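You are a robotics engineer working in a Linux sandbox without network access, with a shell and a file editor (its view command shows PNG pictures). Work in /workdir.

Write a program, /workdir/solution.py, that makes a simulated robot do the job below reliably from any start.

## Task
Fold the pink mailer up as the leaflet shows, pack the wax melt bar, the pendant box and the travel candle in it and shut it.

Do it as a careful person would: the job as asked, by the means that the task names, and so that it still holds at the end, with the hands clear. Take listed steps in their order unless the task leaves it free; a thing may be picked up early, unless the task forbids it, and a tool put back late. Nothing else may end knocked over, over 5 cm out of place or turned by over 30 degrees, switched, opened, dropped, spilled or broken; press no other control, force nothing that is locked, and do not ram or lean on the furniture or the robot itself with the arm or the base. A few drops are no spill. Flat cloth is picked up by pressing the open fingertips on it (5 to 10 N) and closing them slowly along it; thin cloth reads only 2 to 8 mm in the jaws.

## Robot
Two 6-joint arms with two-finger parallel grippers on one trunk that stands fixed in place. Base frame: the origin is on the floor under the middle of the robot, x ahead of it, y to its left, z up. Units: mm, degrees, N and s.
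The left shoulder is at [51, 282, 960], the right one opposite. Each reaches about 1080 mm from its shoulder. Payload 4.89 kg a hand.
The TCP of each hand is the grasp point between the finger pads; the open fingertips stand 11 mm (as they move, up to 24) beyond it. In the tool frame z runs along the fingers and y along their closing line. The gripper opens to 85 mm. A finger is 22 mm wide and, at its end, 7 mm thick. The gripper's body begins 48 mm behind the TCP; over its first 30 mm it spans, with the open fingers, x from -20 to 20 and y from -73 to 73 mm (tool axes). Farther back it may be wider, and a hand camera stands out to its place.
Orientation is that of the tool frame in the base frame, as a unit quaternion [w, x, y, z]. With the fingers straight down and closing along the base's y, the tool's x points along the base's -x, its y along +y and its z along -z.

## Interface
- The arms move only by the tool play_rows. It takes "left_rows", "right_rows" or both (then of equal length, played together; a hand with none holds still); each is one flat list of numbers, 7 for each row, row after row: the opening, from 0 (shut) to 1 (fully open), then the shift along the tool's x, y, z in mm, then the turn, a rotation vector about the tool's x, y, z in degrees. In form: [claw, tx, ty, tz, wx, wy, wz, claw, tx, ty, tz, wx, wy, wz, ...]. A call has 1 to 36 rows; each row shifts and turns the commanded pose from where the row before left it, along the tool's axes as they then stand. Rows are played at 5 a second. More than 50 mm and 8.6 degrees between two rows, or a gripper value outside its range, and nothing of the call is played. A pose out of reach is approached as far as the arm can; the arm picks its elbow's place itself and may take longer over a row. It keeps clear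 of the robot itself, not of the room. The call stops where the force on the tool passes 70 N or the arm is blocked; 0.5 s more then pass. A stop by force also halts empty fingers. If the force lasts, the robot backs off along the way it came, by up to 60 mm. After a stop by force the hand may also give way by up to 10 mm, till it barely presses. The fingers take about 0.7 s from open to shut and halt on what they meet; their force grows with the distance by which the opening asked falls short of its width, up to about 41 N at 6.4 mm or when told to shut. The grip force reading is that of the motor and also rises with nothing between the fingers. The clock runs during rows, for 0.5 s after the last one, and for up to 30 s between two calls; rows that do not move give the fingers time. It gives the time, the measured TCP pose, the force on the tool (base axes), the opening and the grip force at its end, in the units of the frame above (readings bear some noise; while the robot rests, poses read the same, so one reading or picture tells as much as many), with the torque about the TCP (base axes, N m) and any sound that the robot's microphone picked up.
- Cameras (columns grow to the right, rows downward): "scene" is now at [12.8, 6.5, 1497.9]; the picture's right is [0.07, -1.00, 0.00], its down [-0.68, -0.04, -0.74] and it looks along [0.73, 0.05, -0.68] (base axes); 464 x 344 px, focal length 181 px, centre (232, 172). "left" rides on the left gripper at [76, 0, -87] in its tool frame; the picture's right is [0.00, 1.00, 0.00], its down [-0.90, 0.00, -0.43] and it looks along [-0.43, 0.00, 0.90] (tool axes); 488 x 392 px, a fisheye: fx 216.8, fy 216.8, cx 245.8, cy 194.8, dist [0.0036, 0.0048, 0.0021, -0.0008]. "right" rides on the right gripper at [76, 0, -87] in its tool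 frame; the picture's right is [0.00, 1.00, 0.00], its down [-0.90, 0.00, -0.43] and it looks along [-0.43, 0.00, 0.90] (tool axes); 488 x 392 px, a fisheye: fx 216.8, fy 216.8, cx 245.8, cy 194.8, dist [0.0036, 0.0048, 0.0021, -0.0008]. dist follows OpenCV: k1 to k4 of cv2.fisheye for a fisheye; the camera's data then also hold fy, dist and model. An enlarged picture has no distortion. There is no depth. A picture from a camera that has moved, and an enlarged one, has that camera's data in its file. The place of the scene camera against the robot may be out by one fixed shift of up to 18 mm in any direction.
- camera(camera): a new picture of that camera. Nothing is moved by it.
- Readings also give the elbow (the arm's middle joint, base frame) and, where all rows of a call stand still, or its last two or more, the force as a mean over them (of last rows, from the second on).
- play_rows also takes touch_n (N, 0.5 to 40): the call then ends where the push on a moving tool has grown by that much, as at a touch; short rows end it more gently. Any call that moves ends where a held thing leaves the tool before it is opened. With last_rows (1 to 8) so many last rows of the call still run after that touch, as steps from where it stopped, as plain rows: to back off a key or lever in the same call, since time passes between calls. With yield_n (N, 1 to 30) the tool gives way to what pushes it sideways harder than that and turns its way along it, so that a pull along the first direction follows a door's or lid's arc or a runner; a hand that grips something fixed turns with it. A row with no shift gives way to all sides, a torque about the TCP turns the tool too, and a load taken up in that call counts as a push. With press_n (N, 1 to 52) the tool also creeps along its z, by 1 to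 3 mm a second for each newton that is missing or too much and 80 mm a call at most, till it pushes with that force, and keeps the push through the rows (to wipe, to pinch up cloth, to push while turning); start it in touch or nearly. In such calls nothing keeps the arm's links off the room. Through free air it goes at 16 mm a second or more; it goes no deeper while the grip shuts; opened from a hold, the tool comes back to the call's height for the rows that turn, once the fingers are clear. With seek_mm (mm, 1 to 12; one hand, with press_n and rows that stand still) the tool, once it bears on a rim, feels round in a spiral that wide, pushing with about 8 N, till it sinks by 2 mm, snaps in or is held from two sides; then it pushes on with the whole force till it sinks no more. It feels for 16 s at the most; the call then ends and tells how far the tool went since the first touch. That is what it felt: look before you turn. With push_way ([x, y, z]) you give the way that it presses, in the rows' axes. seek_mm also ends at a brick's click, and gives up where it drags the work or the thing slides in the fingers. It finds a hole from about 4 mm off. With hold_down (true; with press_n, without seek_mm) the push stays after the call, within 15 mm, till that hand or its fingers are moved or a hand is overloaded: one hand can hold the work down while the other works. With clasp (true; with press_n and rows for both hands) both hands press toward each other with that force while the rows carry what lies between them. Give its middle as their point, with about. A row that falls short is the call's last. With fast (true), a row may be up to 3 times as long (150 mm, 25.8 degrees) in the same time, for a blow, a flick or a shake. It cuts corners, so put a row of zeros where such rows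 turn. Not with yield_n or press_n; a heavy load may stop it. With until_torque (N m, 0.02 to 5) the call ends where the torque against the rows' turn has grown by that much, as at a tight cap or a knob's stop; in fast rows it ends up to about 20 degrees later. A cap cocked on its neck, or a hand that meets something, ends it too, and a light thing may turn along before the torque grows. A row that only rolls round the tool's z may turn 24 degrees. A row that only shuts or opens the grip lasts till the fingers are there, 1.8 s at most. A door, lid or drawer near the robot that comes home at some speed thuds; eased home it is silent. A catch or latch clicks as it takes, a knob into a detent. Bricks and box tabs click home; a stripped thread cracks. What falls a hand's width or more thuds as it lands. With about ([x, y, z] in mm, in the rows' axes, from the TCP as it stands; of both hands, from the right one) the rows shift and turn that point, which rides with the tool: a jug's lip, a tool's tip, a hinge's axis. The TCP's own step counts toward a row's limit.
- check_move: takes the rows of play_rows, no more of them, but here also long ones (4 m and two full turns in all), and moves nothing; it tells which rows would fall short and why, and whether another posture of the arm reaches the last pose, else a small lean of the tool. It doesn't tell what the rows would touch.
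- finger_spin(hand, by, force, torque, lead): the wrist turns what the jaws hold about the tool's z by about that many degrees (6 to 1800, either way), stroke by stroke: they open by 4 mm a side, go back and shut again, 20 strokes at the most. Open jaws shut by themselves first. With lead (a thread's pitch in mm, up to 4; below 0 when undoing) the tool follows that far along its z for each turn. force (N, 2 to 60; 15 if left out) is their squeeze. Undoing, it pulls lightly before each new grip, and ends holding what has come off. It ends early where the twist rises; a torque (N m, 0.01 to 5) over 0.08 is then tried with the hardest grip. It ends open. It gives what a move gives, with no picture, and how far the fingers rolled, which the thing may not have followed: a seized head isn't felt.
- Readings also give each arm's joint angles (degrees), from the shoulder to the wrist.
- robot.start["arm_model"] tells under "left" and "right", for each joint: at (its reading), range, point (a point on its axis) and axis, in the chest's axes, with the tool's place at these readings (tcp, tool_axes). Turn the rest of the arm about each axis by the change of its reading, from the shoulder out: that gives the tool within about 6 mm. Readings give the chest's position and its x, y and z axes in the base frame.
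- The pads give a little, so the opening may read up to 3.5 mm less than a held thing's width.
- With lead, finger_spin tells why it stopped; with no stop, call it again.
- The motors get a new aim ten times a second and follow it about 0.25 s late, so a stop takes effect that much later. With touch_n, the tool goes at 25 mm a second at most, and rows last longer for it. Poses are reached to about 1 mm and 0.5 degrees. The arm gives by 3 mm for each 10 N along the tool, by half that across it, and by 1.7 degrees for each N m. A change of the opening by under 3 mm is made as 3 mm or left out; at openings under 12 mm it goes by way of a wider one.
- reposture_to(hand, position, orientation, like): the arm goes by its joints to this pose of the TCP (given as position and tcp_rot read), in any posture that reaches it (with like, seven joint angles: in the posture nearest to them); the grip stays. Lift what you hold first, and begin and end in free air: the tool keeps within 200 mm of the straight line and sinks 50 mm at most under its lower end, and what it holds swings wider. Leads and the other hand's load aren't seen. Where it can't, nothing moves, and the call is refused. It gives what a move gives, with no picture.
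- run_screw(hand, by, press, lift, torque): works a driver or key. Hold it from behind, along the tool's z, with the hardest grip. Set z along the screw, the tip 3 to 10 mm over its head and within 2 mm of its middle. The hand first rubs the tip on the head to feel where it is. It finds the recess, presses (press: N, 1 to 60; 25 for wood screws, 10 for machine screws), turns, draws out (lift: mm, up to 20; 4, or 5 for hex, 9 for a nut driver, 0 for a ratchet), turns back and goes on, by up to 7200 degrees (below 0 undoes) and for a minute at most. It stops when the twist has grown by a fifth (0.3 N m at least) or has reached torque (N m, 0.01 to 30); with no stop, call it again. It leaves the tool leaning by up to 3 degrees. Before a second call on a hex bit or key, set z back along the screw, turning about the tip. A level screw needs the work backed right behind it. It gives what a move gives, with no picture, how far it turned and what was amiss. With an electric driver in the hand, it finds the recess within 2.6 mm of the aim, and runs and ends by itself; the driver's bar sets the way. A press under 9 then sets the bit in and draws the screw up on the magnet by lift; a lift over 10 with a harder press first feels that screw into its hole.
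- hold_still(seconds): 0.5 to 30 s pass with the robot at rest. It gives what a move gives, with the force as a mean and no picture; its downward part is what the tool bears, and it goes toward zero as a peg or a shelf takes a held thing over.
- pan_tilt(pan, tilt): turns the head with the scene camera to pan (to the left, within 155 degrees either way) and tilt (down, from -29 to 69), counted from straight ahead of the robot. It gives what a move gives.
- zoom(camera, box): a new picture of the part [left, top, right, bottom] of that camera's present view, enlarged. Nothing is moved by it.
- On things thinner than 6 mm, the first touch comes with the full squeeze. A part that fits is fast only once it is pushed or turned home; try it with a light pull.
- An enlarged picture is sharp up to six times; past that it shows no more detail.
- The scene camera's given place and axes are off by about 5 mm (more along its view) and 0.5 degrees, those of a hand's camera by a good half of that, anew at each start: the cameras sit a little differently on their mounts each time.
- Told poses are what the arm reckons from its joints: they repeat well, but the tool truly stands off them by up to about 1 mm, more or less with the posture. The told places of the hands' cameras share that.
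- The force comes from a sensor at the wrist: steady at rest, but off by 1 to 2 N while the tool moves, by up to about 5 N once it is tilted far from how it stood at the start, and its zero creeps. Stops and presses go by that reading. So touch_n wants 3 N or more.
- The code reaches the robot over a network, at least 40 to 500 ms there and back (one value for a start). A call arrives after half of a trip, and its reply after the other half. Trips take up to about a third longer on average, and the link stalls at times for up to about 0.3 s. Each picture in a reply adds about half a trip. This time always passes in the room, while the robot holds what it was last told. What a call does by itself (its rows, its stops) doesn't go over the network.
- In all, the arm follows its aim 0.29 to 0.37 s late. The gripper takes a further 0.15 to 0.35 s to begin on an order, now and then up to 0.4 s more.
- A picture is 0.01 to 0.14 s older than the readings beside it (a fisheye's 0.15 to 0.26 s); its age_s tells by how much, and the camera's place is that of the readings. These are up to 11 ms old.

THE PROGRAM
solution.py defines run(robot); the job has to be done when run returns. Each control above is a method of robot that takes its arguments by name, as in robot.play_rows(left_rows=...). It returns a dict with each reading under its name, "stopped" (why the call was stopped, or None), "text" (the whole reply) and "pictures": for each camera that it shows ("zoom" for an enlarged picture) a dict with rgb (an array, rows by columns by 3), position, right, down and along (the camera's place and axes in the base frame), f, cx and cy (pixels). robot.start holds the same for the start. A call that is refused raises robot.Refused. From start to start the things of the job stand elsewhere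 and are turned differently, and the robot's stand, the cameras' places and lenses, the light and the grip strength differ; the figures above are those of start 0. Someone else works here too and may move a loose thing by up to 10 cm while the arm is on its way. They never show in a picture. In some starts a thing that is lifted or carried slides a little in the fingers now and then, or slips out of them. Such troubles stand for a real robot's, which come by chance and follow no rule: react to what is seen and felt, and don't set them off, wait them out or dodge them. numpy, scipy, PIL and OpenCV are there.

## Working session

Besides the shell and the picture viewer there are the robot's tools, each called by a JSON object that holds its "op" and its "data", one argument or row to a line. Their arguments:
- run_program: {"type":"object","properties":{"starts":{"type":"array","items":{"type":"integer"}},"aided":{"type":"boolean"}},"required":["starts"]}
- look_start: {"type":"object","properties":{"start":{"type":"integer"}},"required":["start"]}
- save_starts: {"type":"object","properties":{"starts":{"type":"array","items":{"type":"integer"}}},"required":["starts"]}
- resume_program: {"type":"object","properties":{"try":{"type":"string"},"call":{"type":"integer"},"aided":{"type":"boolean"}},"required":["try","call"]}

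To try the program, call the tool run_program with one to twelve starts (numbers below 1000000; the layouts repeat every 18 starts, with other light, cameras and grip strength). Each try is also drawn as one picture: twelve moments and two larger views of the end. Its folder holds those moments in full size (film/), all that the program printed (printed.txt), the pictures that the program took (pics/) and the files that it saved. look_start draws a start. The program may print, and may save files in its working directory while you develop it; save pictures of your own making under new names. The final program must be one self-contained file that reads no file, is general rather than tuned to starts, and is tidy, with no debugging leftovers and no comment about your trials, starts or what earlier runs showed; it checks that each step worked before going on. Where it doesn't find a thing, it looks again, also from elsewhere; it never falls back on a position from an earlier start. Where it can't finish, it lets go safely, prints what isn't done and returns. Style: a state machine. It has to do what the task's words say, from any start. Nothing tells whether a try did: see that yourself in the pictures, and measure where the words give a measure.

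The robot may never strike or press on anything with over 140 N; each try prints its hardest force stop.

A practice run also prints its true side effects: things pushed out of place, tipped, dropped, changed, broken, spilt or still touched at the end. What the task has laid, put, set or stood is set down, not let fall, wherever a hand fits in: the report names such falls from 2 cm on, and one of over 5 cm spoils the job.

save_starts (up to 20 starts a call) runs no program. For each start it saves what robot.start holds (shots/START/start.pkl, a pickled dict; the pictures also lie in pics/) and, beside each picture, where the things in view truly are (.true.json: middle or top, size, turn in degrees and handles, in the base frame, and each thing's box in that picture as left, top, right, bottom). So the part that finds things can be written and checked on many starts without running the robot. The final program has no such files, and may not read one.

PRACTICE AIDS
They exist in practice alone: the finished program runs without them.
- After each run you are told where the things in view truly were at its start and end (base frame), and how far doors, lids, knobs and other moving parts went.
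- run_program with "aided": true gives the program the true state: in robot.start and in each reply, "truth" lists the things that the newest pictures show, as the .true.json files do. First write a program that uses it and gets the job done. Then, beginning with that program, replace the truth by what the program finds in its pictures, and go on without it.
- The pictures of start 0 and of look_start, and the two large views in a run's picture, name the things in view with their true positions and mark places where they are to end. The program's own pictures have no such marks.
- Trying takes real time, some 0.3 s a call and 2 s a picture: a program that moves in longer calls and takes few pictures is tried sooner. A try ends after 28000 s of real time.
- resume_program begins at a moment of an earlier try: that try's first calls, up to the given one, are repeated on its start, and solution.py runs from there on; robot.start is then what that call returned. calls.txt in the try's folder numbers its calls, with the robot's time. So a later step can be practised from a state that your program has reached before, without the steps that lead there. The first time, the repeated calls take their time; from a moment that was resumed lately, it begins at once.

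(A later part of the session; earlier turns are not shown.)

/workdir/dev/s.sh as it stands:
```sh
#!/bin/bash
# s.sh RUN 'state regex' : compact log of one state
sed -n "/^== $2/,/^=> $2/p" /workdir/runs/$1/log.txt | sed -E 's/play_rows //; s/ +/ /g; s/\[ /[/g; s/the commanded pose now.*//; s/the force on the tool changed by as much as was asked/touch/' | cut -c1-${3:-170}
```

{"op": "run_program", "data": {
  "starts": [186,205,225,246,266,285,291,307],
  "aided": true
}}

```text
start 186: the program ran to its end; ended at 791 s after 329 calls; force stops 0; side effects: none; picture: runs/043_start186/film.png
truly, at the start (base frame, mm): pink mailer middle [789.0, 186.0, 741.0], turned -128.0 degrees; wax melt bar middle [856.0, -139.0, 752.0], turned -88.0 degrees; pink mailer inside top [792.0, 184.0, 743.0], turned -128.0 degrees; pendant box middle [771.0, -138.0, 752.0], turned -95.0 degrees; travel candle middle [686.0, -137.0, 752.0], turned -85.0 degrees; pink mailer front wall middle [720.0, 241.0, 741.0], turned to 0.0 degrees (shut 90.0, open 0.0); pink mailer left front ear middle [792.0, 329.0, 741.0], turned to -0.0 degrees (shut 90.0, open 0.0); pink mailer right front ear middle [651.0, 151.0, 741.0], turned to -0.0 degrees (shut 90.0, open 0.0); pink mailer left outer wall middle [868.0, 286.0, 741.0], turned to -0.0 degrees (shut 90.0, open 0.0); pink mailer left wall top middle [891.0, 315.0, 741.0], turned to 0.0 degrees (shut 90.0, open 0.0); pink mailer right outer wall middle [710.0, 86.0, 741.0], turned to -0.0 degrees (shut 90.0, open 0.0); pink mailer left inner wall middle [914.0, 344.0, 741.0], turned to 0.0 degrees (shut 90.0, open 0.0); pink mailer right wall top middle [687.0, 57.0, 741.0], turned to 0.0 degrees (shut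 90.0, open 0.0); pink mailer back wall middle [858.0, 131.0, 741.0], turned to -0.0 degrees (shut 90.0, open 0.0); pink mailer left back ear middle [928.0, 222.0, 741.0], turned to 0.0 degrees (shut 90.0, open 0.0); pink mailer right inner wall middle [664.0, 28.0, 741.0], turned to 0.0 degrees (shut 90.0, open 0.0)
truly, at the end (base frame, mm): pink mailer middle [699.0, 167.0, 741.0], turned -91.0 degrees; pink mailer right wall top middle [697.0, 77.0, 809.0], turned to 93.0 degrees (shut 90.0, open 0.0); pink mailer right outer wall middle [697.0, 73.0, 776.0], turned to 89.6 degrees (shut 90.0, open 0.0); pink mailer right lid wing middle [699.0, 87.0, 782.0], turned to 94.9 degrees (shut 90.0, open 0.0); pink mailer left wall top middle [700.0, 257.0, 810.0], turned to 85.2 degrees (shut 90.0, open 0.0); pink mailer left outer wall middle [700.0, 260.0, 776.0], turned to 89.6 degrees (shut 90.0, open 0.0); order tray middle [771.0, -137.0, 745.0], turned -91.0 degrees; pink mailer left inner wall middle [700.0, 253.0, 777.0], turned to 94.1 degrees (shut 90.0, open 0.0); pink mailer lid middle [699.0, 167.0, 807.0], turned to 91.4 degrees (shut 90.0, open 0.0); pink mailer front wall middle [644.0, 168.0, 775.0], turned to 89.3 degrees (shut 90.0, open 0.0)
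truly, parts that move: pink mailer front wall turns from 90 (shut) to 0 (open) degrees: 0 at the start, -3 to 89.9 on the way, 89.3 at the end; pink mailer left front ear turns from 90 (shut) to 0 (open) degrees: -0 at the start, -0 to 152.6 on the way, 89.5 at the end; pink mailer right front ear turns from 90 (shut) to 0 (open) degrees: -0 at the start, -0 to 157.2 on the way, 89.5 at the end; pink mailer left outer wall turns from 90 (shut) to 0 (open) degrees: -0 at the start, -0 to 90.4 on the way, 89.6 at the end; pink mailer left wall top turns from 90 (shut) to 0 (open) degrees: 0 at the start, 0 to 99.5 on the way, 85.2 at the end; pink mailer right outer wall turns from 90 (shut) to 0 (open) degrees: -0 at the start, -0 to 90.5 on the way, 89.6 at the end; pink mailer left inner wall turns from 90 (shut) to 0 (open) degrees: 0 at the start, 0 to 108.8 on the way, 94.1 at the end; pink mailer right wall top turns from 90 (shut) to 0 (open) degrees: 0 at the start, 0 to 97.4 on the way, 93 at the end
Did not manage to take the wax melt bar (try 1).
Did not manage to take the pendant box (try 1).
The mailer is folded, packed and shut.

start 205: the program ran to its end; ended at 831 s after 342 calls; force stops 0; side effects: none; picture: runs/043_start205/film.png
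truly, at the start (base frame, mm): pink mailer middle [735.0, 146.0, 741.0], turned -58.0 degrees; wax melt bar middle [860.0, -179.0, 752.0], turned -87.0 degrees; pink mailer inside top [739.0, 148.0, 743.0], turned -58.0 degrees; pendant box middle [775.0, -178.0, 752.0], turned -94.0 degrees; travel candle middle [690.0, -177.0, 752.0], turned -84.0 degrees; pink mailer left outer wall middle [667.0, 254.0, 741.0], turned to -0.0 degrees (shut 90.0, open 0.0); pink mailer left front ear middle [601.0, 196.0, 741.0], turned to -0.0 degrees (shut 90.0, open 0.0); pink mailer left wall top middle [647.0, 286.0, 741.0], turned to 0.0 degrees (shut 90.0, open 0.0); pink mailer left inner wall middle [628.0, 317.0, 741.0], turned to 0.0 degrees (shut 90.0, open 0.0); pink mailer front wall middle [661.0, 99.0, 741.0], turned to 0.0 degrees (shut 90.0, open 0.0); pink mailer left back ear middle [748.0, 289.0, 741.0], turned to 0.0 degrees (shut 90.0, open 0.0); pink mailer back wall middle [810.0, 193.0, 741.0], turned to -0.0 degrees (shut 90.0, open 0.0); pink mailer left lid wing middle [825.0, 330.0, 741.0], turned to 0.0 degrees (shut 90.0, open 0.0); pink mailer right front ear middle [723.0, 4.0, 741.0], turned to -0.0 degrees (shut 90.0, open 0.0); pink mailer lid middle [883.0, 240.0, 741.0], turned to -0.0 degrees (shut 90.0, open 0.0); order tray middle [775.0, -178.0, 745.0], turned -90.0 degrees
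truly, at the end (base frame, mm): pink mailer middle [682.0, 176.0, 741.0], turned -81.0 degrees; pink mailer right wall top middle [696.0, 86.0, 810.0], turned to 87.0 degrees (shut 90.0, open 0.0); pink mailer left wall top middle [667.0, 265.0, 810.0], turned to 88.2 degrees (shut 90.0, open 0.0); pink mailer right outer wall middle [697.0, 83.0, 776.0], turned to 89.6 degrees (shut 90.0, open 0.0); pink mailer right lid wing middle [696.0, 96.0, 782.0], turned to 93.6 degrees (shut 90.0, open 0.0); pink mailer left outer wall middle [667.0, 268.0, 776.0], turned to 89.6 degrees (shut 90.0, open 0.0); pink mailer left inner wall middle [668.0, 261.0, 776.0], turned to 91.2 degrees (shut 90.0, open 0.0); pink mailer lid middle [682.0, 176.0, 807.0], turned to 91.4 degrees (shut 90.0, open 0.0); order tray middle [781.0, -178.0, 745.0], turned -90.0 degrees; pink mailer front wall middle [628.0, 167.0, 775.0], turned to 89.4 degrees (shut 90.0, open 0.0); pink mailer back wall middle [734.0, 184.0, 776.0], turned to 91.0 degrees (shut 90.0, open 0.0)
truly, parts that move: pink mailer left outer wall turns from 90 (shut) to 0 (open) degrees: -0 at the start, -0 to 90.4 on the way, 89.6 at the end; pink mailer left front ear turns from 90 (shut) to 0 (open) degrees: -0 at the start, -0 to 152 on the way, 89.5 at the end; pink mailer left wall top turns from 90 (shut) to 0 (open) degrees: 0 at the start, 0 to 99.5 on the way, 88.2 at the end; pink mailer left inner wall turns from 90 (shut) to 0 (open) degrees: 0 at the start, 0 to 109 on the way, 91.2 at the end; pink mailer front wall turns from 90 (shut) to 0 (open) degrees: 0 at the start, -3.4 to 89.9 on the way, 89.4 at the end; pink mailer left back ear turns from 90 (shut) to 0 (open) degrees: 0 at the start, -69.1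 to 156.9 on the way, 89.5 at the end; pink mailer back wall turns from 90 (shut) to 0 (open) degrees: -0 at the start, -0.5 to 158.3 on the way, 91 at the end; pink mailer left lid wing turns from 90 (shut) to 0 (open) degrees: 0 at the start, 0 to 162.1 on the way, 96 at the end
Did not manage to take the wax melt bar (try 1).
Did not manage to take the wax melt bar (try 2).
Did not manage to shut the lid (try 1).
The mailer is folded, packed and shut.

start 225: the program ran to its end; ended at 418 s after 134 calls; force stops 1, the hardest at 70 N; side effects: none; picture: runs/043_start225/film.png
truly, at the start (base frame, mm): pink mailer middle [754.0, 175.0, 741.0], turned -85.0 degrees; wax melt bar middle [932.0, -257.0, 752.0], turned 169.0 degrees; pink mailer inside top [758.0, 176.0, 743.0], turned -85.0 degrees; pendant box middle [953.0, -175.0, 752.0], turned 162.0 degrees; travel candle middle [974.0, -93.0, 752.0], turned 172.0 degrees; pink mailer front wall middle [666.0, 168.0, 741.0], turned to 0.0 degrees (shut 90.0, open 0.0); pink mailer left front ear middle [658.0, 281.0, 741.0], turned to -0.0 degrees (shut 90.0, open 0.0); pink mailer left outer wall middle [743.0, 302.0, 741.0], turned to -0.0 degrees (shut 90.0, open 0.0); pink mailer right front ear middle [677.0, 54.0, 741.0], turned to -0.0 degrees (shut 90.0, open 0.0); pink mailer left wall top middle [739.0, 339.0, 741.0], turned to 0.0 degrees (shut 90.0, open 0.0); pink mailer left inner wall middle [736.0, 376.0, 741.0], turned to 0.0 degrees (shut 90.0, open 0.0); pink mailer back wall middle [842.0, 183.0, 741.0], turned to -0.0 degrees (shut 90.0, open 0.0); pink mailer right outer wall middle [765.0, 48.0, 741.0], turned to -0.0 degrees (shut 90.0, open 0.0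); pink mailer left back ear middle [830.0, 296.0, 741.0], turned to 0.0 degrees (shut 90.0, open 0.0); pink mailer right wall top middle [768.0, 11.0, 741.0], turned to 0.0 degrees (shut 90.0, open 0.0); pink mailer right back ear middle [850.0, 69.0, 741.0], turned to 0.0 degrees (shut 90.0, open 0.0)
truly, at the end (base frame, mm): pink mailer middle [618.0, 180.0, 741.0], turned -94.0 degrees; pink mailer inside top [622.0, 180.0, 743.0], turned -94.0 degrees; pendant box middle [953.0, -175.0, 752.0], turned 162.0 degrees; pink mailer right wall top middle [613.0, 90.0, 809.0], turned to 94.2 degrees (shut 90.0, open 0.0); pink mailer right inner wall middle [613.0, 94.0, 776.0], turned to 85.2 degrees (shut 90.0, open 0.0); pink mailer right outer wall middle [613.0, 87.0, 776.0], turned to 89.6 degrees (shut 90.0, open 0.0); pink mailer right lid wing middle [680.0, 69.0, 860.0], turned to 0.0 degrees (shut 90.0, open 0.0); pink mailer front wall middle [564.0, 183.0, 775.0], turned to 89.8 degrees (shut 90.0, open 0.0); pink mailer lid middle [687.0, 176.0, 860.0], turned to -12.3 degrees (shut 90.0, open 0.0); pink mailer back wall middle [673.0, 177.0, 776.0], turned to 88.3 degrees (shut 90.0, open 0.0); pink mailer tuck flap middle [707.0, 175.0, 941.0], turned to 0.1 degrees (shut 90.0, open 0.0); pink mailer left inner wall middle [631.0, 381.0, 743.0], turned to 0.4 degrees (shut 90.0, open 0.0); pink mailer left front ear middle [594.0, 272.0, 774.0], turned to 89.4 degrees (shut 90.0, open 0.0); pink mailer left back ear middle [655.0, 267.0, 775.0], turned to 93.0 degrees (shut 90.0, open 0.0); pink mailer left lid wing middle [694.0, 283.0, 860.0], turned to 0.0 degrees (shut 90.0, open 0.0); pink mailer left wall top middle [629.0, 345.0, 742.0],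 turned to 0.7 degrees (shut 90.0, open 0.0)
truly, parts that move: pink mailer front wall turns from 90 (shut) to 0 (open) degrees: 0 at the start, -3.3 to 89.9 on the way, 89.8 at the end; pink mailer left front ear turns from 90 (shut) to 0 (open) degrees: -0 at the start, -0 to 151.8 on the way, 89.4 at the end; pink mailer left outer wall turns from 90 (shut) to 0 (open) degrees: -0 at the start, -0 to 10.6 on the way, 7.5 at the end; pink mailer right front ear turns from 90 (shut) to 0 (open) degrees: -0 at the start, -0 to 157.7 on the way, 89.5 at the end; pink mailer left wall top turns from 90 (shut) to 0 (open) degrees: 0 at the start, 0 to 0.7 on the way, 0.7 at the end; pink mailer left inner wall turns from 90 (shut) to 0 (open) degrees: 0 at the start, 0 to 0.4 on the way, 0.4 at the end; pink mailer back wall turns from 90 (shut) to 0 (open) degrees: -0 at the start, -0.5 to 158.7 on the way, 88.3 at the end; pink mailer right outer wall turns from 90 (shut) to 0 (open) degrees: -0 at the start, -0 to 90.5 on the way, 89.6 at the end
Could not roll the left side wall over: the left hand was stopped in row 16 (left hand): the force on the tool passed its limit at 70 N (the readings are from after the stop); the commanded pose is now the measured one
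Not done: roll the left side wall over; lock the left side wall; set the box on the table; take the wax melt bar; lay the wax melt bar in; push the wax melt bar aside; take the pendant box; lay the pendant box in; push the pendant box aside; take the travel candle; lay the travel candle in; fold the right wing; pass the rim to the right hand; fold the left wing; fold the tuck flap; shut the lid; clear the hands.

start 246: the program ran to its end; ended at 916 s after 300 calls; force stops 0; side effects: none; picture: runs/043_start246/film.png
truly, at the start (base frame, mm): pink mailer middle [772.0, 235.0, 741.0], turned -101.0 degrees; wax melt bar middle [784.0, -279.0, 752.0], turned -159.0 degrees; pink mailer inside top [776.0, 234.0, 743.0], turned -101.0 degrees; pendant box middle [759.0, -198.0, 752.0], turned -166.0 degrees; travel candle middle [733.0, -117.0, 752.0], turned -156.0 degrees; pink mailer front wall middle [686.0, 252.0, 741.0], turned to 0.0 degrees (shut 90.0, open 0.0); pink mailer right front ear middle [665.0, 140.0, 741.0], turned to -0.0 degrees (shut 90.0, open 0.0); pink mailer left front ear middle [709.0, 364.0, 741.0], turned to -0.0 degrees (shut 90.0, open 0.0); pink mailer right outer wall middle [747.0, 110.0, 741.0], turned to -0.0 degrees (shut 90.0, open 0.0); pink mailer left outer wall middle [797.0, 360.0, 741.0], turned to -0.0 degrees (shut 90.0, open 0.0); order tray middle [759.0, -198.0, 745.0], turned -162.0 degrees; pink mailer right wall top middle [740.0, 73.0, 741.0], turned to 0.0 degrees (shut 90.0, open 0.0); pink mailer left wall top middle [804.0, 397.0, 741.0], turned to 0.0 degrees (shut 90.0, open 0.0); pink mailer back wall middle [859.0, 218.0, 741.0], turned to -0.0 degrees (shut 90.0, open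 0.0); pink mailer right inner wall middle [733.0, 37.0, 741.0], turned to 0.0 degrees (shut 90.0, open 0.0); pink mailer left inner wall middle [811.0, 433.0, 741.0], turned to 0.0 degrees (shut 90.0, open 0.0)
truly, at the end (base frame, mm): pink mailer middle [696.0, 173.0, 741.0], turned -90.0 degrees; pink mailer right wall top middle [697.0, 83.0, 810.0], turned to 87.6 degrees (shut 90.0, open 0.0); pink mailer right outer wall middle [697.0, 80.0, 776.0], turned to 89.6 degrees (shut 90.0, open 0.0); pink mailer right lid wing middle [698.0, 93.0, 782.0], turned to 95.0 degrees (shut 90.0, open 0.0); pink mailer left wall top middle [696.0, 263.0, 810.0], turned to 89.7 degrees (shut 90.0, open 0.0); pink mailer left outer wall middle [696.0, 267.0, 776.0], turned to 89.6 degrees (shut 90.0, open 0.0); pink mailer left inner wall middle [696.0, 260.0, 776.0], turned to 89.7 degrees (shut 90.0, open 0.0); pink mailer lid middle [697.0, 173.0, 807.0], turned to 91.4 degrees (shut 90.0, open 0.0); order tray middle [759.0, -198.0, 745.0], turned -162.0 degrees; pink mailer tuck flap middle [645.0, 173.0, 775.0], turned to 88.3 degrees (shut 90.0, open 0.0); pink mailer front wall middle [642.0, 173.0, 775.0], turned to 89.3 degrees (shut 90.0, open 0.0)
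truly, parts that move: pink mailer front wall turns from 90 (shut) to 0 (open) degrees: 0 at the start, -2.9 to 90.1 on the way, 89.3 at the end; pink mailer right front ear turns from 90 (shut) to 0 (open) degrees: -0 at the start, -0 to 153.1 on the way, 89.8 at the end; pink mailer left front ear turns from 90 (shut) to 0 (open) degrees: -0 at the start, -0 to 154.9 on the way, 89.5 at the end; pink mailer right outer wall turns from 90 (shut) to 0 (open) degrees: -0 at the start, -0 to 90.4 on the way, 89.6 at the end; pink mailer left outer wall turns from 90 (shut) to 0 (open) degrees: -0 at the start, -0 to 90.4 on the way, 89.6 at the end; pink mailer right wall top turns from 90 (shut) to 0 (open) degrees: 0 at the start, 0 to 99.2 on the way, 87.6 at the end; pink mailer left wall top turns from 90 (shut) to 0 (open) degrees: 0 at the start, 0 to 99.3 on the way, 89.7 at the end; pink mailer back wall turns from 90 (shut) to 0 (open) degrees: -0 at the start, -0.3 to 159.2 on the way, 91.1 at the end
Did not manage to fold the right front ear (try 1).
The mailer is folded, packed and shut.

start 266: the program ran to its end; ended at 745 s after 302 calls; force stops 0; side effects: none; picture: runs/043_start266/film.png
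truly, at the start (base frame, mm): pink mailer middle [738.0, 163.0, 741.0], turned -73.0 degrees; wax melt bar middle [963.0, -104.0, 752.0], turned -11.0 degrees; pink mailer inside top [742.0, 164.0, 743.0], turned -73.0 degrees; pendant box middle [943.0, -186.0, 752.0], turned -18.0 degrees; travel candle middle [923.0, -269.0, 752.0], turned -8.0 degrees; pink mailer left front ear middle [622.0, 247.0, 741.0], turned to -0.0 degrees (shut 90.0, open 0.0); pink mailer front wall middle [654.0, 137.0, 741.0], turned to 0.0 degrees (shut 90.0, open 0.0); pink mailer left outer wall middle [701.0, 285.0, 741.0], turned to -0.0 degrees (shut 90.0, open 0.0); pink mailer left wall top middle [690.0, 320.0, 741.0], turned to 0.0 degrees (shut 90.0, open 0.0); pink mailer left inner wall middle [680.0, 356.0, 741.0], turned to 0.0 degrees (shut 90.0, open 0.0); order tray middle [943.0, -186.0, 745.0], turned -14.0 degrees; pink mailer right front ear middle [688.0, 29.0, 741.0], turned to -0.0 degrees (shut 90.0, open 0.0); yellow rainbow t-shirt middle [994.0, -449.0, 773.0], its own corners (two of the hem, then the upper outer ends) [[928.0, -452.0, 741.0], [984.0, -454.0, 741.0], [1022.0, -548.0, 741.0], [936.0, -371.0, 746.0]], the middle of its top edge [1077.0, -455.0, 742.0], 20% lying open; pink mailer left back ear middle [788.0, 297.0, 741.0], turned to 0.0 degrees (shut 90.0, open 0.0); pink mailer back wall middle [822.0, 188.0, 741.0], turned to -0.0 degrees (shut 90.0, open 0.0); pink mailer right outer wall middle [775.0, 40.0, 741.0], turned to -0.0 degrees (shut 90.0, open 0.0)
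truly, at the end (base frame, mm): pink mailer middle [697.0, 171.0, 741.0], turned -90.0 degrees; pink mailer right wall top middle [697.0, 81.0, 810.0], turned to 89.1 degrees (shut 90.0, open 0.0); pink mailer right outer wall middle [697.0, 77.0, 776.0], turned to 89.6 degrees (shut 90.0, open 0.0); pink mailer right lid wing middle [699.0, 91.0, 782.0], turned to 94.4 degrees (shut 90.0, open 0.0); pink mailer left wall top middle [697.0, 261.0, 810.0], turned to 89.7 degrees (shut 90.0, open 0.0); pink mailer left outer wall middle [697.0, 264.0, 776.0], turned to 89.6 degrees (shut 90.0, open 0.0); pink mailer left inner wall middle [697.0, 257.0, 776.0], turned to 89.7 degrees (shut 90.0, open 0.0); pink mailer lid middle [697.0, 171.0, 807.0], turned to 91.4 degrees (shut 90.0, open 0.0); pink mailer front wall middle [643.0, 171.0, 775.0], turned to 89.3 degrees (shut 90.0, open 0.0); order tray middle [944.0, -186.0, 745.0], turned -14.0 degrees
truly, parts that move: pink mailer left front ear turns from 90 (shut) to 0 (open) degrees: -0 at the start, -0 to 153.5 on the way, 89.5 at the end; pink mailer front wall turns from 90 (shut) to 0 (open) degrees: 0 at the start, -3 to 89.9 on the way, 89.3 at the end; pink mailer left outer wall turns from 90 (shut) to 0 (open) degrees: -0 at the start, -0 to 90.4 on the way, 89.6 at the end; pink mailer left wall top turns from 90 (shut) to 0 (open) degrees: 0 at the start, 0 to 99.3 on the way, 89.7 at the end; pink mailer left inner wall turns from 90 (shut) to 0 (open) degrees: 0 at the start, 0 to 108.4 on the way, 89.7 at the end; pink mailer right front ear turns from 90 (shut) to 0 (open) degrees: -0 at the start, -0 to 153.7 on the way, 89.8 at the end; pink mailer left back ear turns from 90 (shut) to 0 (open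) degrees: 0 at the start, -72.1 to 159.6 on the way, 89.5 at the end; pink mailer back wall turns from 90 (shut) to 0 (open) degrees: -0 at the start, -0.4 to 159.3 on the way, 91.1 at the end
The mailer is folded, packed and shut.

start 285: the program ran to its end; ended at 825 s after 312 calls; force stops 0; side effects: none; picture: runs/043_start285/film.png
truly, at the start (base frame, mm): pink mailer middle [773.0, 167.0, 741.0], turned -83.0 degrees; wax melt bar middle [973.0, -240.0, 752.0], turned -87.0 degrees; pink mailer inside top [777.0, 168.0, 743.0], turned -83.0 degrees; pendant box middle [888.0, -240.0, 752.0], turned -94.0 degrees; travel candle middle [803.0, -239.0, 752.0], turned -84.0 degrees; pink mailer left front ear middle [674.0, 271.0, 741.0], turned to -0.0 degrees (shut 90.0, open 0.0); pink mailer left outer wall middle [758.0, 294.0, 741.0], turned to -0.0 degrees (shut 90.0, open 0.0); pink mailer left wall top middle [754.0, 331.0, 741.0], turned to 0.0 degrees (shut 90.0, open 0.0); pink mailer left inner wall middle [750.0, 368.0, 741.0], turned to 0.0 degrees (shut 90.0, open 0.0); pink mailer front wall middle [686.0, 157.0, 741.0], turned to 0.0 degrees (shut 90.0, open 0.0); pink mailer left back ear middle [846.0, 291.0, 741.0], turned to 0.0 degrees (shut 90.0, open 0.0); pink mailer back wall middle [861.0, 178.0, 741.0], turned to -0.0 degrees (shut 90.0, open 0.0); pink mailer right front ear middle [700.0, 44.0, 741.0], turned to -0.0 degrees (shut 90.0, open 0.0); pink mailer left lid wing middle [934.0, 294.0, 741.0], turned to 0.0 degrees (shut 90.0, open 0.0); pink mailer right outer wall middle [788.0, 41.0, 741.0], turned to -0.0 degrees (shut 90.0, open 0.0); pink mailer right inner wall middle [796.0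, -33.0, 741.0], turned to 0.0 degrees (shut 90.0, open 0.0)
truly, at the end (base frame, mm): pink mailer right wall top middle [697.0, 80.0, 810.0], turned to 89.3 degrees (shut 90.0, open 0.0); pink mailer right outer wall middle [697.0, 76.0, 776.0], turned to 89.6 degrees (shut 90.0, open 0.0); pink mailer right lid wing middle [699.0, 90.0, 782.0], turned to 94.0 degrees (shut 90.0, open 0.0); pink mailer left wall top middle [699.0, 260.0, 810.0], turned to 88.2 degrees (shut 90.0, open 0.0); pink mailer right inner wall middle [697.0, 84.0, 776.0], turned to 90.1 degrees (shut 90.0, open 0.0); pink mailer left outer wall middle [699.0, 264.0, 776.0], turned to 89.6 degrees (shut 90.0, open 0.0); pink mailer left inner wall middle [699.0, 256.0, 776.0], turned to 91.2 degrees (shut 90.0, open 0.0); pink mailer lid middle [698.0, 170.0, 807.0], turned to 91.4 degrees (shut 90.0, open 0.0); pink mailer front wall middle [643.0, 171.0, 775.0], turned to 89.3 degrees (shut 90.0, open 0.0); order tray middle [888.0, -239.0, 745.0], turned -90.0 degrees
truly, parts that move: pink mailer left front ear turns from 90 (shut) to 0 (open) degrees: -0 at the start, -0 to 154 on the way, 89.5 at the end; pink mailer left outer wall turns from 90 (shut) to 0 (open) degrees: -0 at the start, -0 to 90.4 on the way, 89.6 at the end; pink mailer left wall top turns from 90 (shut) to 0 (open) degrees: 0 at the start, 0 to 99.4 on the way, 88.2 at the end; pink mailer left inner wall turns from 90 (shut) to 0 (open) degrees: 0 at the start, 0 to 109.1 on the way, 91.2 at the end; pink mailer front wall turns from 90 (shut) to 0 (open) degrees: 0 at the start, -3 to 90 on the way, 89.3 at the end; pink mailer left back ear turns from 90 (shut) to 0 (open) degrees: 0 at the start,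 -69.8 to 158.2 on the way, 89.5 at the end; pink mailer back wall turns from 90 (shut) to 0 (open) degrees: -0 at the start, -0.3 to 158.6 on the way, 91 at the end; pink mailer right front ear turns from 90 (shut) to 0 (open) degrees: -0 at the start, -0 to 154.3 on the way, 89.5 at the end
Did not manage to lock the right side wall (try 1).
The mailer is folded, packed and shut.

start 291: the program ran to its end; ended at 821 s after 292 calls; force stops 0; side effects: none; picture: runs/043_start291/film.png
truly, at the start (base frame, mm): pink mailer middle [744.0, 253.0, 741.0], turned -103.0 degrees; wax melt bar middle [892.0, -91.0, 752.0], turned -81.0 degrees; pink mailer inside top [748.0, 252.0, 743.0], turned -103.0 degrees; pendant box middle [807.0, -100.0, 752.0], turned -88.0 degrees; travel candle middle [723.0, -108.0, 752.0], turned -78.0 degrees; pink mailer front wall middle [658.0, 272.0, 741.0], turned to 0.0 degrees (shut 90.0, open 0.0); pink mailer left front ear middle [684.0, 383.0, 741.0], turned to -0.0 degrees (shut 90.0, open 0.0); pink mailer right front ear middle [634.0, 161.0, 741.0], turned to -0.0 degrees (shut 90.0, open 0.0); pink mailer left outer wall middle [772.0, 377.0, 741.0], turned to -0.0 degrees (shut 90.0, open 0.0); pink mailer left wall top middle [780.0, 414.0, 741.0], turned to 0.0 degrees (shut 90.0, open 0.0); pink mailer right outer wall middle [716.0, 129.0, 741.0], turned to -0.0 degrees (shut 90.0, open 0.0); pink mailer left inner wall middle [788.0, 450.0, 741.0], turned to 0.0 degrees (shut 90.0, open 0.0); pink mailer right wall top middle [708.0, 92.0, 741.0], turned to 0.0 degrees (shut 90.0, open 0.0); pink mailer back wall middle [830.0, 234.0, 741.0], turned to -0.0 degrees (shut 90.0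, open 0.0); pink mailer left back ear middle [853.0, 345.0, 741.0], turned to 0.0 degrees (shut 90.0, open 0.0); order tray middle [807.0, -100.0, 745.0], turned -84.0 degrees
truly, at the end (base frame, mm): pink mailer middle [696.0, 169.0, 741.0], turned -91.0 degrees; pink mailer right wall top middle [695.0, 78.0, 810.0], turned to 87.8 degrees (shut 90.0, open 0.0); pink mailer right outer wall middle [695.0, 75.0, 776.0], turned to 89.6 degrees (shut 90.0, open 0.0); pink mailer right lid wing middle [697.0, 89.0, 782.0], turned to 94.9 degrees (shut 90.0, open 0.0); pink mailer right inner wall middle [695.0, 82.0, 776.0], turned to 91.6 degrees (shut 90.0, open 0.0); pink mailer left wall top middle [697.0, 259.0, 810.0], turned to 86.2 degrees (shut 90.0, open 0.0); pink mailer left outer wall middle [697.0, 262.0, 776.0], turned to 89.6 degrees (shut 90.0, open 0.0); pink mailer left inner wall middle [697.0, 255.0, 777.0], turned to 93.1 degrees (shut 90.0, open 0.0); order tray middle [808.0, -100.0, 745.0], turned -84.0 degrees; pink mailer lid middle [696.0, 169.0, 807.0], turned to 91.4 degrees (shut 90.0, open 0.0); pink mailer front wall middle [642.0, 169.0, 775.0], turned to 89.3 degrees (shut 90.0, open 0.0)
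truly, parts that move: pink mailer front wall turns from 90 (shut) to 0 (open) degrees: 0 at the start, -3 to 90.1 on the way, 89.3 at the end; pink mailer left front ear turns from 90 (shut) to 0 (open) degrees: -0 at the start, -0 to 153.4 on the way, 89.5 at the end; pink mailer right front ear turns from 90 (shut) to 0 (open) degrees: -0 at the start, -0 to 156.3 on the way, 89.6 at the end; pink mailer left outer wall turns from 90 (shut) to 0 (open) degrees: -0 at the start, -0 to 90.4 on the way, 89.6 at the end; pink mailer left wall top turns from 90 (shut) to 0 (open) degrees: 0 at the start, 0 to 99.4 on the way, 86.2 at the end; pink mailer right outer wall turns from 90 (shut) to 0 (open) degrees: -0 at the start, -0 to 90.5 on the way, 89.6 at the end; pink mailer left inner wall turns from 90 (shut) to 0 (open) degrees: 0 at the start, 0 to 108 on the way, 93.1 at the end; pink mailer right wall top turns from 90 (shut) to 0 (open) degrees: 0 at the start, 0 to 99 on the way, 87.8 at the end
The mailer is folded, packed and shut.

start 307: the program ran to its end; ended at 789 s after 306 calls; force stops 0; side effects: none; picture: runs/043_start307/film.png
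truly, at the start (base frame, mm): pink mailer middle [778.0, 92.0, 741.0], turned -69.0 degrees; wax melt bar middle [710.0, -276.0, 752.0], turned 110.0 degrees; pink mailer inside top [782.0, 94.0, 743.0], turned -69.0 degrees; pendant box middle [791.0, -251.0, 752.0], turned 103.0 degrees; travel candle middle [872.0, -225.0, 752.0], turned 113.0 degrees; pink mailer left inner wall middle [704.0, 280.0, 741.0], turned to 0.0 degrees (shut 90.0, open 0.0); pink mailer left wall top middle [718.0, 246.0, 741.0], turned to 0.0 degrees (shut 90.0, open 0.0); pink mailer left outer wall middle [731.0, 211.0, 741.0], turned to -0.0 degrees (shut 90.0, open 0.0); pink mailer left front ear middle [656.0, 167.0, 741.0], turned to -0.0 degrees (shut 90.0, open 0.0); pink mailer left back ear middle [817.0, 230.0, 741.0], turned to 0.0 degrees (shut 90.0, open 0.0); pink mailer front wall middle [696.0, 60.0, 741.0], turned to 0.0 degrees (shut 90.0, open 0.0); pink mailer left lid wing middle [901.0, 256.0, 741.0], turned to 0.0 degrees (shut 90.0, open 0.0); pink mailer back wall middle [860.0, 124.0, 741.0], turned to -0.0 degrees (shut 90.0, open 0.0); order tray middle [791.0, -251.0, 745.0], turned 107.0 degrees; pink mailer lid middle [940.0, 156.0, 741.0], turned to -0.0 degrees (shut 90.0, open 0.0); pink mailer right front ear middle [739.0, -45.0, 741.0], turned to -0.0 degrees (shut 90.0, open 0.0)
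truly, at the end (base frame, mm): pink mailer middle [697.0, 169.0, 741.0], turned -90.0 degrees; pink mailer right wall top middle [696.0, 79.0, 809.0], turned to 93.2 degrees (shut 90.0, open 0.0); pink mailer right outer wall middle [696.0, 76.0, 776.0], turned to 89.6 degrees (shut 90.0, open 0.0); pink mailer right lid wing middle [698.0, 89.0, 782.0], turned to 94.6 degrees (shut 90.0, open 0.0); pink mailer left wall top middle [697.0, 259.0, 810.0], turned to 88.0 degrees (shut 90.0, open 0.0); pink mailer left outer wall middle [697.0, 263.0, 776.0], turned to 89.6 degrees (shut 90.0, open 0.0); pink mailer left inner wall middle [697.0, 256.0, 776.0], turned to 91.4 degrees (shut 90.0, open 0.0); pink mailer lid middle [697.0, 169.0, 807.0], turned to 91.4 degrees (shut 90.0, open 0.0); pink mailer front wall middle [642.0, 169.0, 775.0], turned to 89.3 degrees (shut 90.0, open 0.0); order tray middle [791.0, -251.0, 745.0], turned 107.0 degrees
truly, parts that move: pink mailer left inner wall turns from 90 (shut) to 0 (open) degrees: 0 at the start, 0 to 108 on the way, 91.4 at the end; pink mailer left wall top turns from 90 (shut) to 0 (open) degrees: 0 at the start, 0 to 99.5 on the way, 88 at the end; pink mailer left outer wall turns from 90 (shut) to 0 (open) degrees: -0 at the start, -0 to 90.4 on the way, 89.6 at the end; pink mailer left front ear turns from 90 (shut) to 0 (open) degrees: -0 at the start, -0 to 154.5 on the way, 89.5 at the end; pink mailer left back ear turns from 90 (shut) to 0 (open) degrees: 0 at the start, -72.7 to 157.8 on the way, 89.5 at the end; pink mailer front wall turns from 90 (shut) to 0 (open) degrees: 0 at the start, -3 to 89.8 on the way, 89.3 at the end; pink mailer left lid wing turns from 90 (shut) to 0 (open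) degrees: 0 at the start, 0 to 159.8 on the way, 95 at the end; pink mailer back wall turns from 90 (shut) to 0 (open) degrees: -0 at the start, -0.3 to 159.5 on the way, 91 at the end
Did not manage to take the travel candle (try 1).
The mailer is folded, packed and shut.
```

```bash
cd /workdir; grep '=>' runs/043_start225/log.txt | sed -E 's/real [0-9]+//; s/ +/ /g' | awk -F'box \\[' '{print substr($1,1,48), "|", $2}' ; dev/s.sh 043_start225 'lock the right' 200; dev/s.sh 043_start225 'pass the front wall to the right' 200; dev/s.sh 043_start225 'roll the left' 200
```

```text
=> find the blank: True 2s  | 754. 175.] 5 z741 t0 err [ 0.3 -1.5 3.6] 0.1
=> find the table's edge: True 7s  | 754. 175.] 5 z741 t0 err [ 1.5 -1.6 2.2] -0.0
=> draw the blank near: True 26s  | 668. 191.] -2 z742 t0 err [ 2.1 -0.8 0.9] 0.4
=> calibrate the cameras: True 56s  | 668. 191.] -2 z742 t0 err [ 0.1 -0.2 -0.4] -0.2
=> draw the blank to the table's edge: True 61s  | 668. 191.] -2 z742 t0 err [ 1.5 0.2 -0.4] -0.4
=> fold the back wall: True 135s LBE=-39 RBE=-39 | 666. 191.] -2 z741 t0 err [-0.9 0.6 -0.4] -1.0
=> fold the front wall: True 164s LBE=-39? RBE=- | 623. 190.] -1 z742 t1 err [-0.6 2.2 -0.4] -0.6
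=> fold the left back ear: True 201s LBE=93? RBE | 623. 189.] -1 z742 t1 err [-0.7 3.2 -0.4] -0.9
=> fold the left front ear: True 234s LFE=90 LBE | 623. 190.] -1 z742 t0 err [-0.8 2.2 -0.4] -0.8
=> pass the front wall to the left hand: True 25 | 622. 189.] -2 z742 t1 err [ 0.1 3.2 -0.4] 0.2
=> fold the right back ear: True 287s LFE=90 LBE | 622. 189.] -2 z742 t1 err [ 0.4 3.2 -0.4] -0.3
=> fold the right front ear: True 320s LFE=90 RF | 622. 189.] -2 z742 t1 err [ 0.3 3.2 -0.4] -0.4
=> roll the right side wall over: True 357s LFE= | 623. 189.] -2 z742 t0 err [-0.7 3.1 -0.4] -0.4
=> lock the right side wall: True 377s LFE=90 RF | 622. 177.] -2 z757 t9 err [-3.9 15.4 -0.4] -2.8
=> pass the front wall to the right hand: True 3 | 617. 175.] -5 z755 t8 err [ 0.1 17.6 -0.4] 0.2
== lock the right side wall (after call 110)
 111 361s r 7r tips[-3.8 -83.4 17. ] F[-0.3 -4.4 -0.1] gap 28.0 grip 2 | LFE=90 RFE=92 LBE=93 RBE=91 F=89 B=86 RO=90 RT=96 RI=64 lid=-12?
 112 363s r 7r tips[-3. -91.6 17.2] F[-1.4 -8.4 7.6] gap 9.7 grip 20 | LFE=90 RFE=90 LBE=93 RBE=90 F=89 B=86 RO=90 RT=70 RI=110 lid=-12?
 113 364s r 1r tips[-2.8 -91.3 17.1] F[-0.2 -7.7 6.1] gap 9.7 grip 19 | LFE=90 RFE=90 LBE=93 RBE=90 F=89 B=86 RO=90 RT=70 RI=110 lid=-12?
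 114 366s r 1r tips[-3.8 -90.1 14.9] F[0.3 -0.1 0.3] gap 25.6 grip 0 | LFE=90 RFE=90 LBE=93 RBE=90 F=89 B=86 RO=90 RT=77 RI=102 lid=-12?
 115 368s r 6r tips[0. -89.6 91.7] F[0.8 -0.3 -0.1] gap 25.6 grip 0 | LFE=90 RFE=90 LBE=93 RBE=90 F=89 B=86? RO=90 RT=78 RI=101 lid=-12
 116 370s r 4r tips[0.1 -89.5 75.8] F[0.1 0.1 0.6] gap 0.0 grip 18 | LFE=90 RFE=90 LBE=93 RBE=90 F=89 B=86? RO=90 RT=78 RI=101 lid=-12
 117 372s r 6r tips[1.9 -84.8 65.2] F[0.6 6.8 5. ] gap 0.0 grip 19 press_n=22 | LFE=90 RFE=90 LBE=93 RBE=90 F=89 B=86? RO=90 RT=95 RI=86 lid=-12 heard: click, click
 118 374s r 3r tips[-1. -88.5 98.1] F[-1.6 13. -6.8] gap 0.0 grip 19 | LFE=90 RFE=90 LBE=93 RBE=90 F=89 B=86? LO=11 RO=90 RT=94 RI=85 lid=-12
 119 377s r 14r tips[11.2 -106.4 231.5] F[0.2 -0.2 -0.3] gap 0.0 grip 19 | LFE=90 RFE=90? LBE=93 RBE=90? F=90 B=88 LO=9 RO=90? RT=94? RI=85? lid=-12
 120 377s camera | LFE=90 RFE=90? LBE=93 RBE=90? F=90 B=88 LO=9 RO=90? RT=94? RI=85? lid=-12
 align [618.5 190.4 739.6] -4.8 moved [-4. -1.8 0. ] share 0.41
=> lock the right side wall: True 377s real 835 LFE=90 RFE=90? LBE=93 RBE=90? F=90 B=88 LO=9 RO=90? RT=94? RI=85? lid=-12 box [622. 177.] -2 z757 t9 err [-3.9 15.4 -0.4] -2.8
== pass the front wall to the right hand (after call 120)
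 121 384s r 24r tips[-54.1 -94.5 137.3] F[-0.2 -0.6 1.1] gap 26.0 grip 0 | LFE=90 RFE=90 LBE=93 RBE=90? F=90 B=88 LO=9 RO=90 RT=94 RI=85 lid=-12?
 122 386s r 8r tips[-54.8 -47.4 38.2] F[1.3 -0.4 0.7] gap 26.0 grip 0 | LFE=90 RFE=90 LBE=93 RBE=90 F=90 B=88 LO=8 RO=90 RT=94 RI=85 lid=-12?
 123 388s r 1r tips[-53.8 -47.6 37.5] F[4.5 -0.5 0.7] gap 3.2 grip 18 | LFE=90 RFE=90 LBE=93 RBE=90 F=90 B=88 LO=8 RO=90 RT=94 RI=85 lid=-12?
 124 390s l 1r tips[-54.9 45.4 39.3] F[0.9 -0.4 0.1] gap 26.0 grip 0 | LFE=90 RFE=90 LBE=93 RBE=90 F=90 B=88 LO=8 RO=90 RT=94 RI=85 lid=-12?
 125 393s l 8r tips[-56. 91.9 137.8] F[0.8 -0.6 -0.2] gap 26.0 grip 0 | LFE=90 RFE=90 LBE=93 RBE=90 F=90 B=88 LO=8? RO=90 RT=94 RI=85 lid=-12
 126 396s l 12r tips[-11.2 201.2 198.9] F[0.7 -0.4 -0.2] gap 0.0 grip 19 | LFE=90 RFE=90 LBE=93 RBE=90 F=90 B=88 LO=8? RO=90 RT=94 RI=85 lid=-12
=> pass the front wall to the right hand: True 396s real 882 LFE=90 RFE=90 LBE=93 RBE=90 F=90 B=88 LO=8? RO=90 RT=94 RI=85 lid=-12 box [617. 175.] -5 z755 t8 err [0.1 17.6 -0.4] 0.2
== roll the left side wall over (after call 126)
 127 399s l 7r tips[12.9 87.5 73.3] F[0.5 0.4 -0.5] gap 0.0 grip 18 | LFE=90 RFE=90 LBE=93 RBE=90 F=90 B=88? LO=8 RO=90 RT=94 RI=85 lid=-12
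 128 403s l 16r tips[13.1 87.7 57.3] F[0.4 0.4 0.1] gap 0.0 grip 19 touch_n=8 | LFE=89 RFE=90 LBE=93 RBE=90 F=90 B=88? LO=8 RO=90 RT=94 RI=85 lid=-12?
 129 405s l 6r tips[13.9 87.6 83.5] F[0.2 0.2 -0.9] gap 0.0 grip 19 | LFE=89 RFE=90 LBE=93 RBE=90 F=90 B=88? LO=8 RO=90 RT=94 RI=85 lid=-12
 130 409s l 16r tips[-46.1 269.7 2.8] F[0.5 0.8 2.3] gap 0.0 grip 0 | LFE=89 RFE=90 LBE=93? RBE=90 F=90 B=88 LO=8? RO=90 RT=94 RI=85 lid=-12 stops so far: 1, the hardest at 70 N stopped in row 16 (lef
 131 411s l 1r tips[-46.1 269.2 2.5] F[0.9 -1.2 2.2] gap 18.3 grip 0 | LFE=89 RFE=90 LBE=93? RBE=90 F=90 B=88 LO=8? RO=90 RT=94 RI=85 lid=-12 stops so far: 1, the hardest at 70 N
 132 413s l 9r tips[-71.3 347.7 39.9] F[1. -0.1 -0.5] gap 17.2 grip 0 | LFE=89 RFE=90 LBE=93 RBE=90 F=90 B=88 LO=8? RO=90 RT=94 RI=85 lid=-12 stops so far: 1, the hardest at 70 N
 133 415s r 1r tips[-54.5 -47.7 37.9] F[0.7 -0.9 0.6] gap 20.0 grip 0 | LFE=89 RFE=90 LBE=93 RBE=90 F=90 B=88 LO=8? RO=90 RT=94 RI=85 lid=-12 stops so far: 1, the hardest at 70 N
 134 418s r 9r tips[-54.6 -86.3 118.7] F[0.8 0. 0.5] gap 20.0 grip 0 | LFE=89? RFE=90 LBE=93? RBE=90 F=90 B=88 LO=8? RO=90 RT=94 RI=85 lid=-12 stops so far: 1, the hardest at 70 N
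LFE=89? RFE=90 LBE=93? RBE=90 F=90 B=88 LO=8? RO=90 RT=94 RI=85 lid=-12 melt[344. -414. 12.]-7t0 box[359. -331. 12.]-14t0 candle[374. -248. 12.]-4t0
```

```bash
cd /workdir; cat > dev/st.sh <<'E'
#!/bin/bash
# st.sh RUN: one line per state
grep '=>' /workdir/runs/$1/log.txt | sed -E 's/real [0-9]+//; s/ +/ /g; s/\[ /[/g' | python3 -c "
import sys,re
for l in sys.stdin:
    m=re.match(r'=> (.*?): (\S+).*? (\d+)s (.*)',l); rest=m.group(4); k=rest.rfind('box ['); print(m.group(1)[:26].ljust(26),m.group(2)[:5],m.group(3),rest[k+4:].strip())"
E
chmod +x dev/st.sh; dev/st.sh 043_start205 | tail -22; dev/s.sh 043_start205 'fold the tuck' 230 | sed -E 's/LFE=.*RI=[0-9]+\??//';  dev/s.sh 043_start205 'shut the lid' 230 | sed -E 's/LFE=.*RI=[0-9]+\??//'
```

```text
lock the right side wall   True 366 [620. 166.] -1 z743 t1 err [-0.4 0.8 -0.2] 0.1
pass the front wall to the True 382 [620. 165.] -1 z743 t1 err [-0.4 1.8 -0.2] 0.1
roll the left side wall ov True 414 [620. 165.] -1 z743 t1 err [-0.4 1.8 -0.2] 0.1
lock the left side wall    True 431 [620. 165.] -1 z743 t1 err [-0. 1.8 -0.2] -0.8
set the box on the table   True 454 [694. 168.] 0 z743 t1 err [0.2 -1.7 -0.2] 0.0
take the wax melt bar      False 469 [695. 168.] 0 z743 t1 err [-0.8 -1.7 -0.2] 0.0
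take the wax melt bar      False 493 [695. 169.] 0 z742 t0 err [-0.8 -2.7 -0.2] 0.0
take the wax melt bar      True 512 [696. 169.] 0 z742 t0 err [-1.8 -2.7 -0.2] 0.0
lay the wax melt bar in    True 535 [696. 169.] 0 z742 t0 err [-0.2 -2.7 -0.2] -0.2
push the wax melt bar asid True 552 [696. 169.] 0 z741 t0 err [-0.1 -2.7 -0.2] -0.1
take the pendant box       True 571 [696. 169.] 0 z741 t0 err [-0.1 -2.7 -0.2] -0.1
lay the pendant box in     True 595 [696. 169.] 0 z741 t0 err [-0.1 -2.7 -0.2] -0.2
push the pendant box aside True 613 [696. 169.] 0 z741 t0 err [-0.2 -2.7 -0.2] -0.1
take the travel candle     True 630 [696. 169.] 0 z741 t0 err [-0.2 -2.7 -0.2] -0.1
lay the travel candle in   True 650 [696. 169.] 0 z741 t0 err [-0.1 -2.7 -0.2] -0.2
fold the right wing        True 682 [696. 169.] 0 z741 t0 err [-0.1 -2.7 -0.2] -0.2
pass the rim to the right  True 697 [696. 169.] 0 z741 t0 err [-0.1 -2.7 -0.2] -0.2
fold the left wing         True 727 [696. 169.] 0 z741 t0 err [0.5 -2.7 -0.2] 0.1
fold the tuck flap         True 755 [697. 170.] 0 z741 t0 err [-0.5 -3.7 -0.2] 0.1
shut the lid               False 792 [682. 175.] 9 z741 t0 err [12.9 -10.9 -0.2] -8.9
shut the lid               True 816 [682. 175.] 9 z741 t0 err [12.9 -10.9 -0.2] -8.9
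clear the hands            True 831 [682. 176.] 9 z741 t0 err [12.8 -11.9 -0.2] -8.9
== fold the tuck flap (after call 309)
 310 733s l 27r tips[106.4 19.3 256.2] F[0.4 0. -0.2] gap 51.1 grip 0 |  lid=-14 LW=96 RW=94
 311 735s l 4r tips[92.4 20.1 202.8] F[0. 0. 0.6] gap 51.1 grip 0 |  lid=-14 LW=96 RW=94
 312 736s l 1r tips[91.4 20.1 198.9] F[-0.5 0.2 0.6] gap 3.2 grip 22 |  lid=-16 LW=96 RW=94
 313 742s l 25r tips[72.1 19.8 164.3] F[-1.5 -1.1 3.8] gap 2.8 grip 22 |  lid=-20 LW=96 RW=94 T=115
 314 750s hold_still |  lid=-20 LW=96 RW=94 T=115
 315 752s l 11r tips[75.5 20. 186.4] F[0.5 0. 3.2] gap 3.2 grip 22 |  lid=-23 LW=96 RW=94 T=70
 316 754s l 1r tips[73.9 19.9 186.9] F[1. -0.5 0. ] gap 42.8 grip 0 |  lid=-13 LW=96 RW=94 T=65
 317 755s l 4r tips[38.5 20.1 221.2] F[1.1 0.6 -0.5] gap 42.8 grip 0 |  lid=-13 LW=96 RW=94 T=65
=> fold the tuck flap: True 755s real 1755  lid=-13 LW=96 RW=94 T=65 box [697. 170.] 0 z741 t0 err [-0.5 -3.7 -0.2] 0.1
== shut the lid (after call 317)
 318 757s l 7r tips[79.1 0.2 213.5] F[-0.4 -0.3 1.2] gap 42.8 grip 0 |  lid=-13 LW=96 RW=94 T=65
 319 765s l 36r tips[-20.3 0.1 103.2] F[-0.8 0.9 2.8] gap 43.6 grip 2 |  lid=51 LW=96 RW=94 T=114
 320 772s l 27r tips[-50.7 0.2 72.8] F[1.1 0. 3.8] gap 46.8 grip 1 |  lid=80 LW=96 RW=94 T=98 stopped in row 27 (right hand): the held thing left the to
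 321 773s l 1r tips[-50.7 0.2 71.5] F[1.4 0.6 9.4] gap 46.8 grip 5 |  lid=80 LW=96 RW=94 T=98
 322 781s hold_still |  lid=80 LW=96 RW=95 T=98
 323 782s l 7r tips[-51.7 0.1 78.7] F[-0.2 -0.1 2.8] gap 43.6 grip 0 |  lid=80 LW=96 RW=96 T=98 stopped in row 5 (left hand): the held thing left the to
 324 783s l 3r tips[-52.1 0.1 86.1] F[0.3 0.4 -0.1] gap 41.2 grip 0 |  lid=80 LW=96 RW=95 T=98
 325 786s l 12r tips[-51.1 -0.1 260.1] F[0.5 0. -0.1] gap 41.2 grip 0 |  lid=80 LW=96 RW=94 T=98
 326 790s l 16r tips[-0.5 199.5 118. ] F[0.8 0.2 -2.4] gap 0.0 grip 15 |  lid=80 LW=96? RW=94 T=98
 327 790s camera |  lid=80 LW=96? RW=94 T=98
 328 792s l 7r tips[-19.8 180.6 249.9] F[0.6 0.4 -0.3] gap 42.4 grip 0 |  lid=80 LW=96 RW=94 T=98
=> shut the lid: False 792s real 1840  lid=80 LW=96 RW=94 T=98 box [682. 175.] 9 z741 t0 err [12.9 -10.9 -0.2] -8.9
== shut the lid (after call 328)
 329 794s l 7r tips[-34.2 -0.5 96.7] F[0.7 -0.4 0.1] gap 42.4 grip 0 |  lid=80 LW=96 RW=94 T=98
 330 798s l 14r tips[-49.6 -0.5 71.3] F[2.5 -0.5 8.1] gap 43.6 grip 2 |  lid=92 LW=96? RW=94 T=88
 331 805s hold_still |  lid=92 LW=96? RW=94 T=88
 332 807s l 6r tips[-53.5 -0.1 84. ] F[0.2 -0.3 -0.3] gap 42.4 grip 0 |  lid=92 LW=96 RW=94 T=88
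 333 810s l 12r tips[-51.5 1.2 260.7] F[0.6 0.2 -0.5] gap 42.4 grip 0 |  lid=92 LW=96 RW=94 T=88
 334 814s l 16r tips[0.7 199.9 117.9] F[0.1 -0.1 -2.8] gap 0.0 grip 21 |  lid=92 LW=96? RW=94 T=88
 335 814s camera |  lid=92 LW=96? RW=94 T=88
 336 816s l 7r tips[-19.9 180.1 249.4] F[0.4 -0.1 -1.7] gap 42.4 grip 0 |  lid=91 LW=96 RW=94 T=88
=> shut the lid: True 816s real 1891  lid=91 LW=96 RW=94 T=88 box [682. 175.] 9 z741 t0 err [12.9 -10.9 -0.2] -8.9
```

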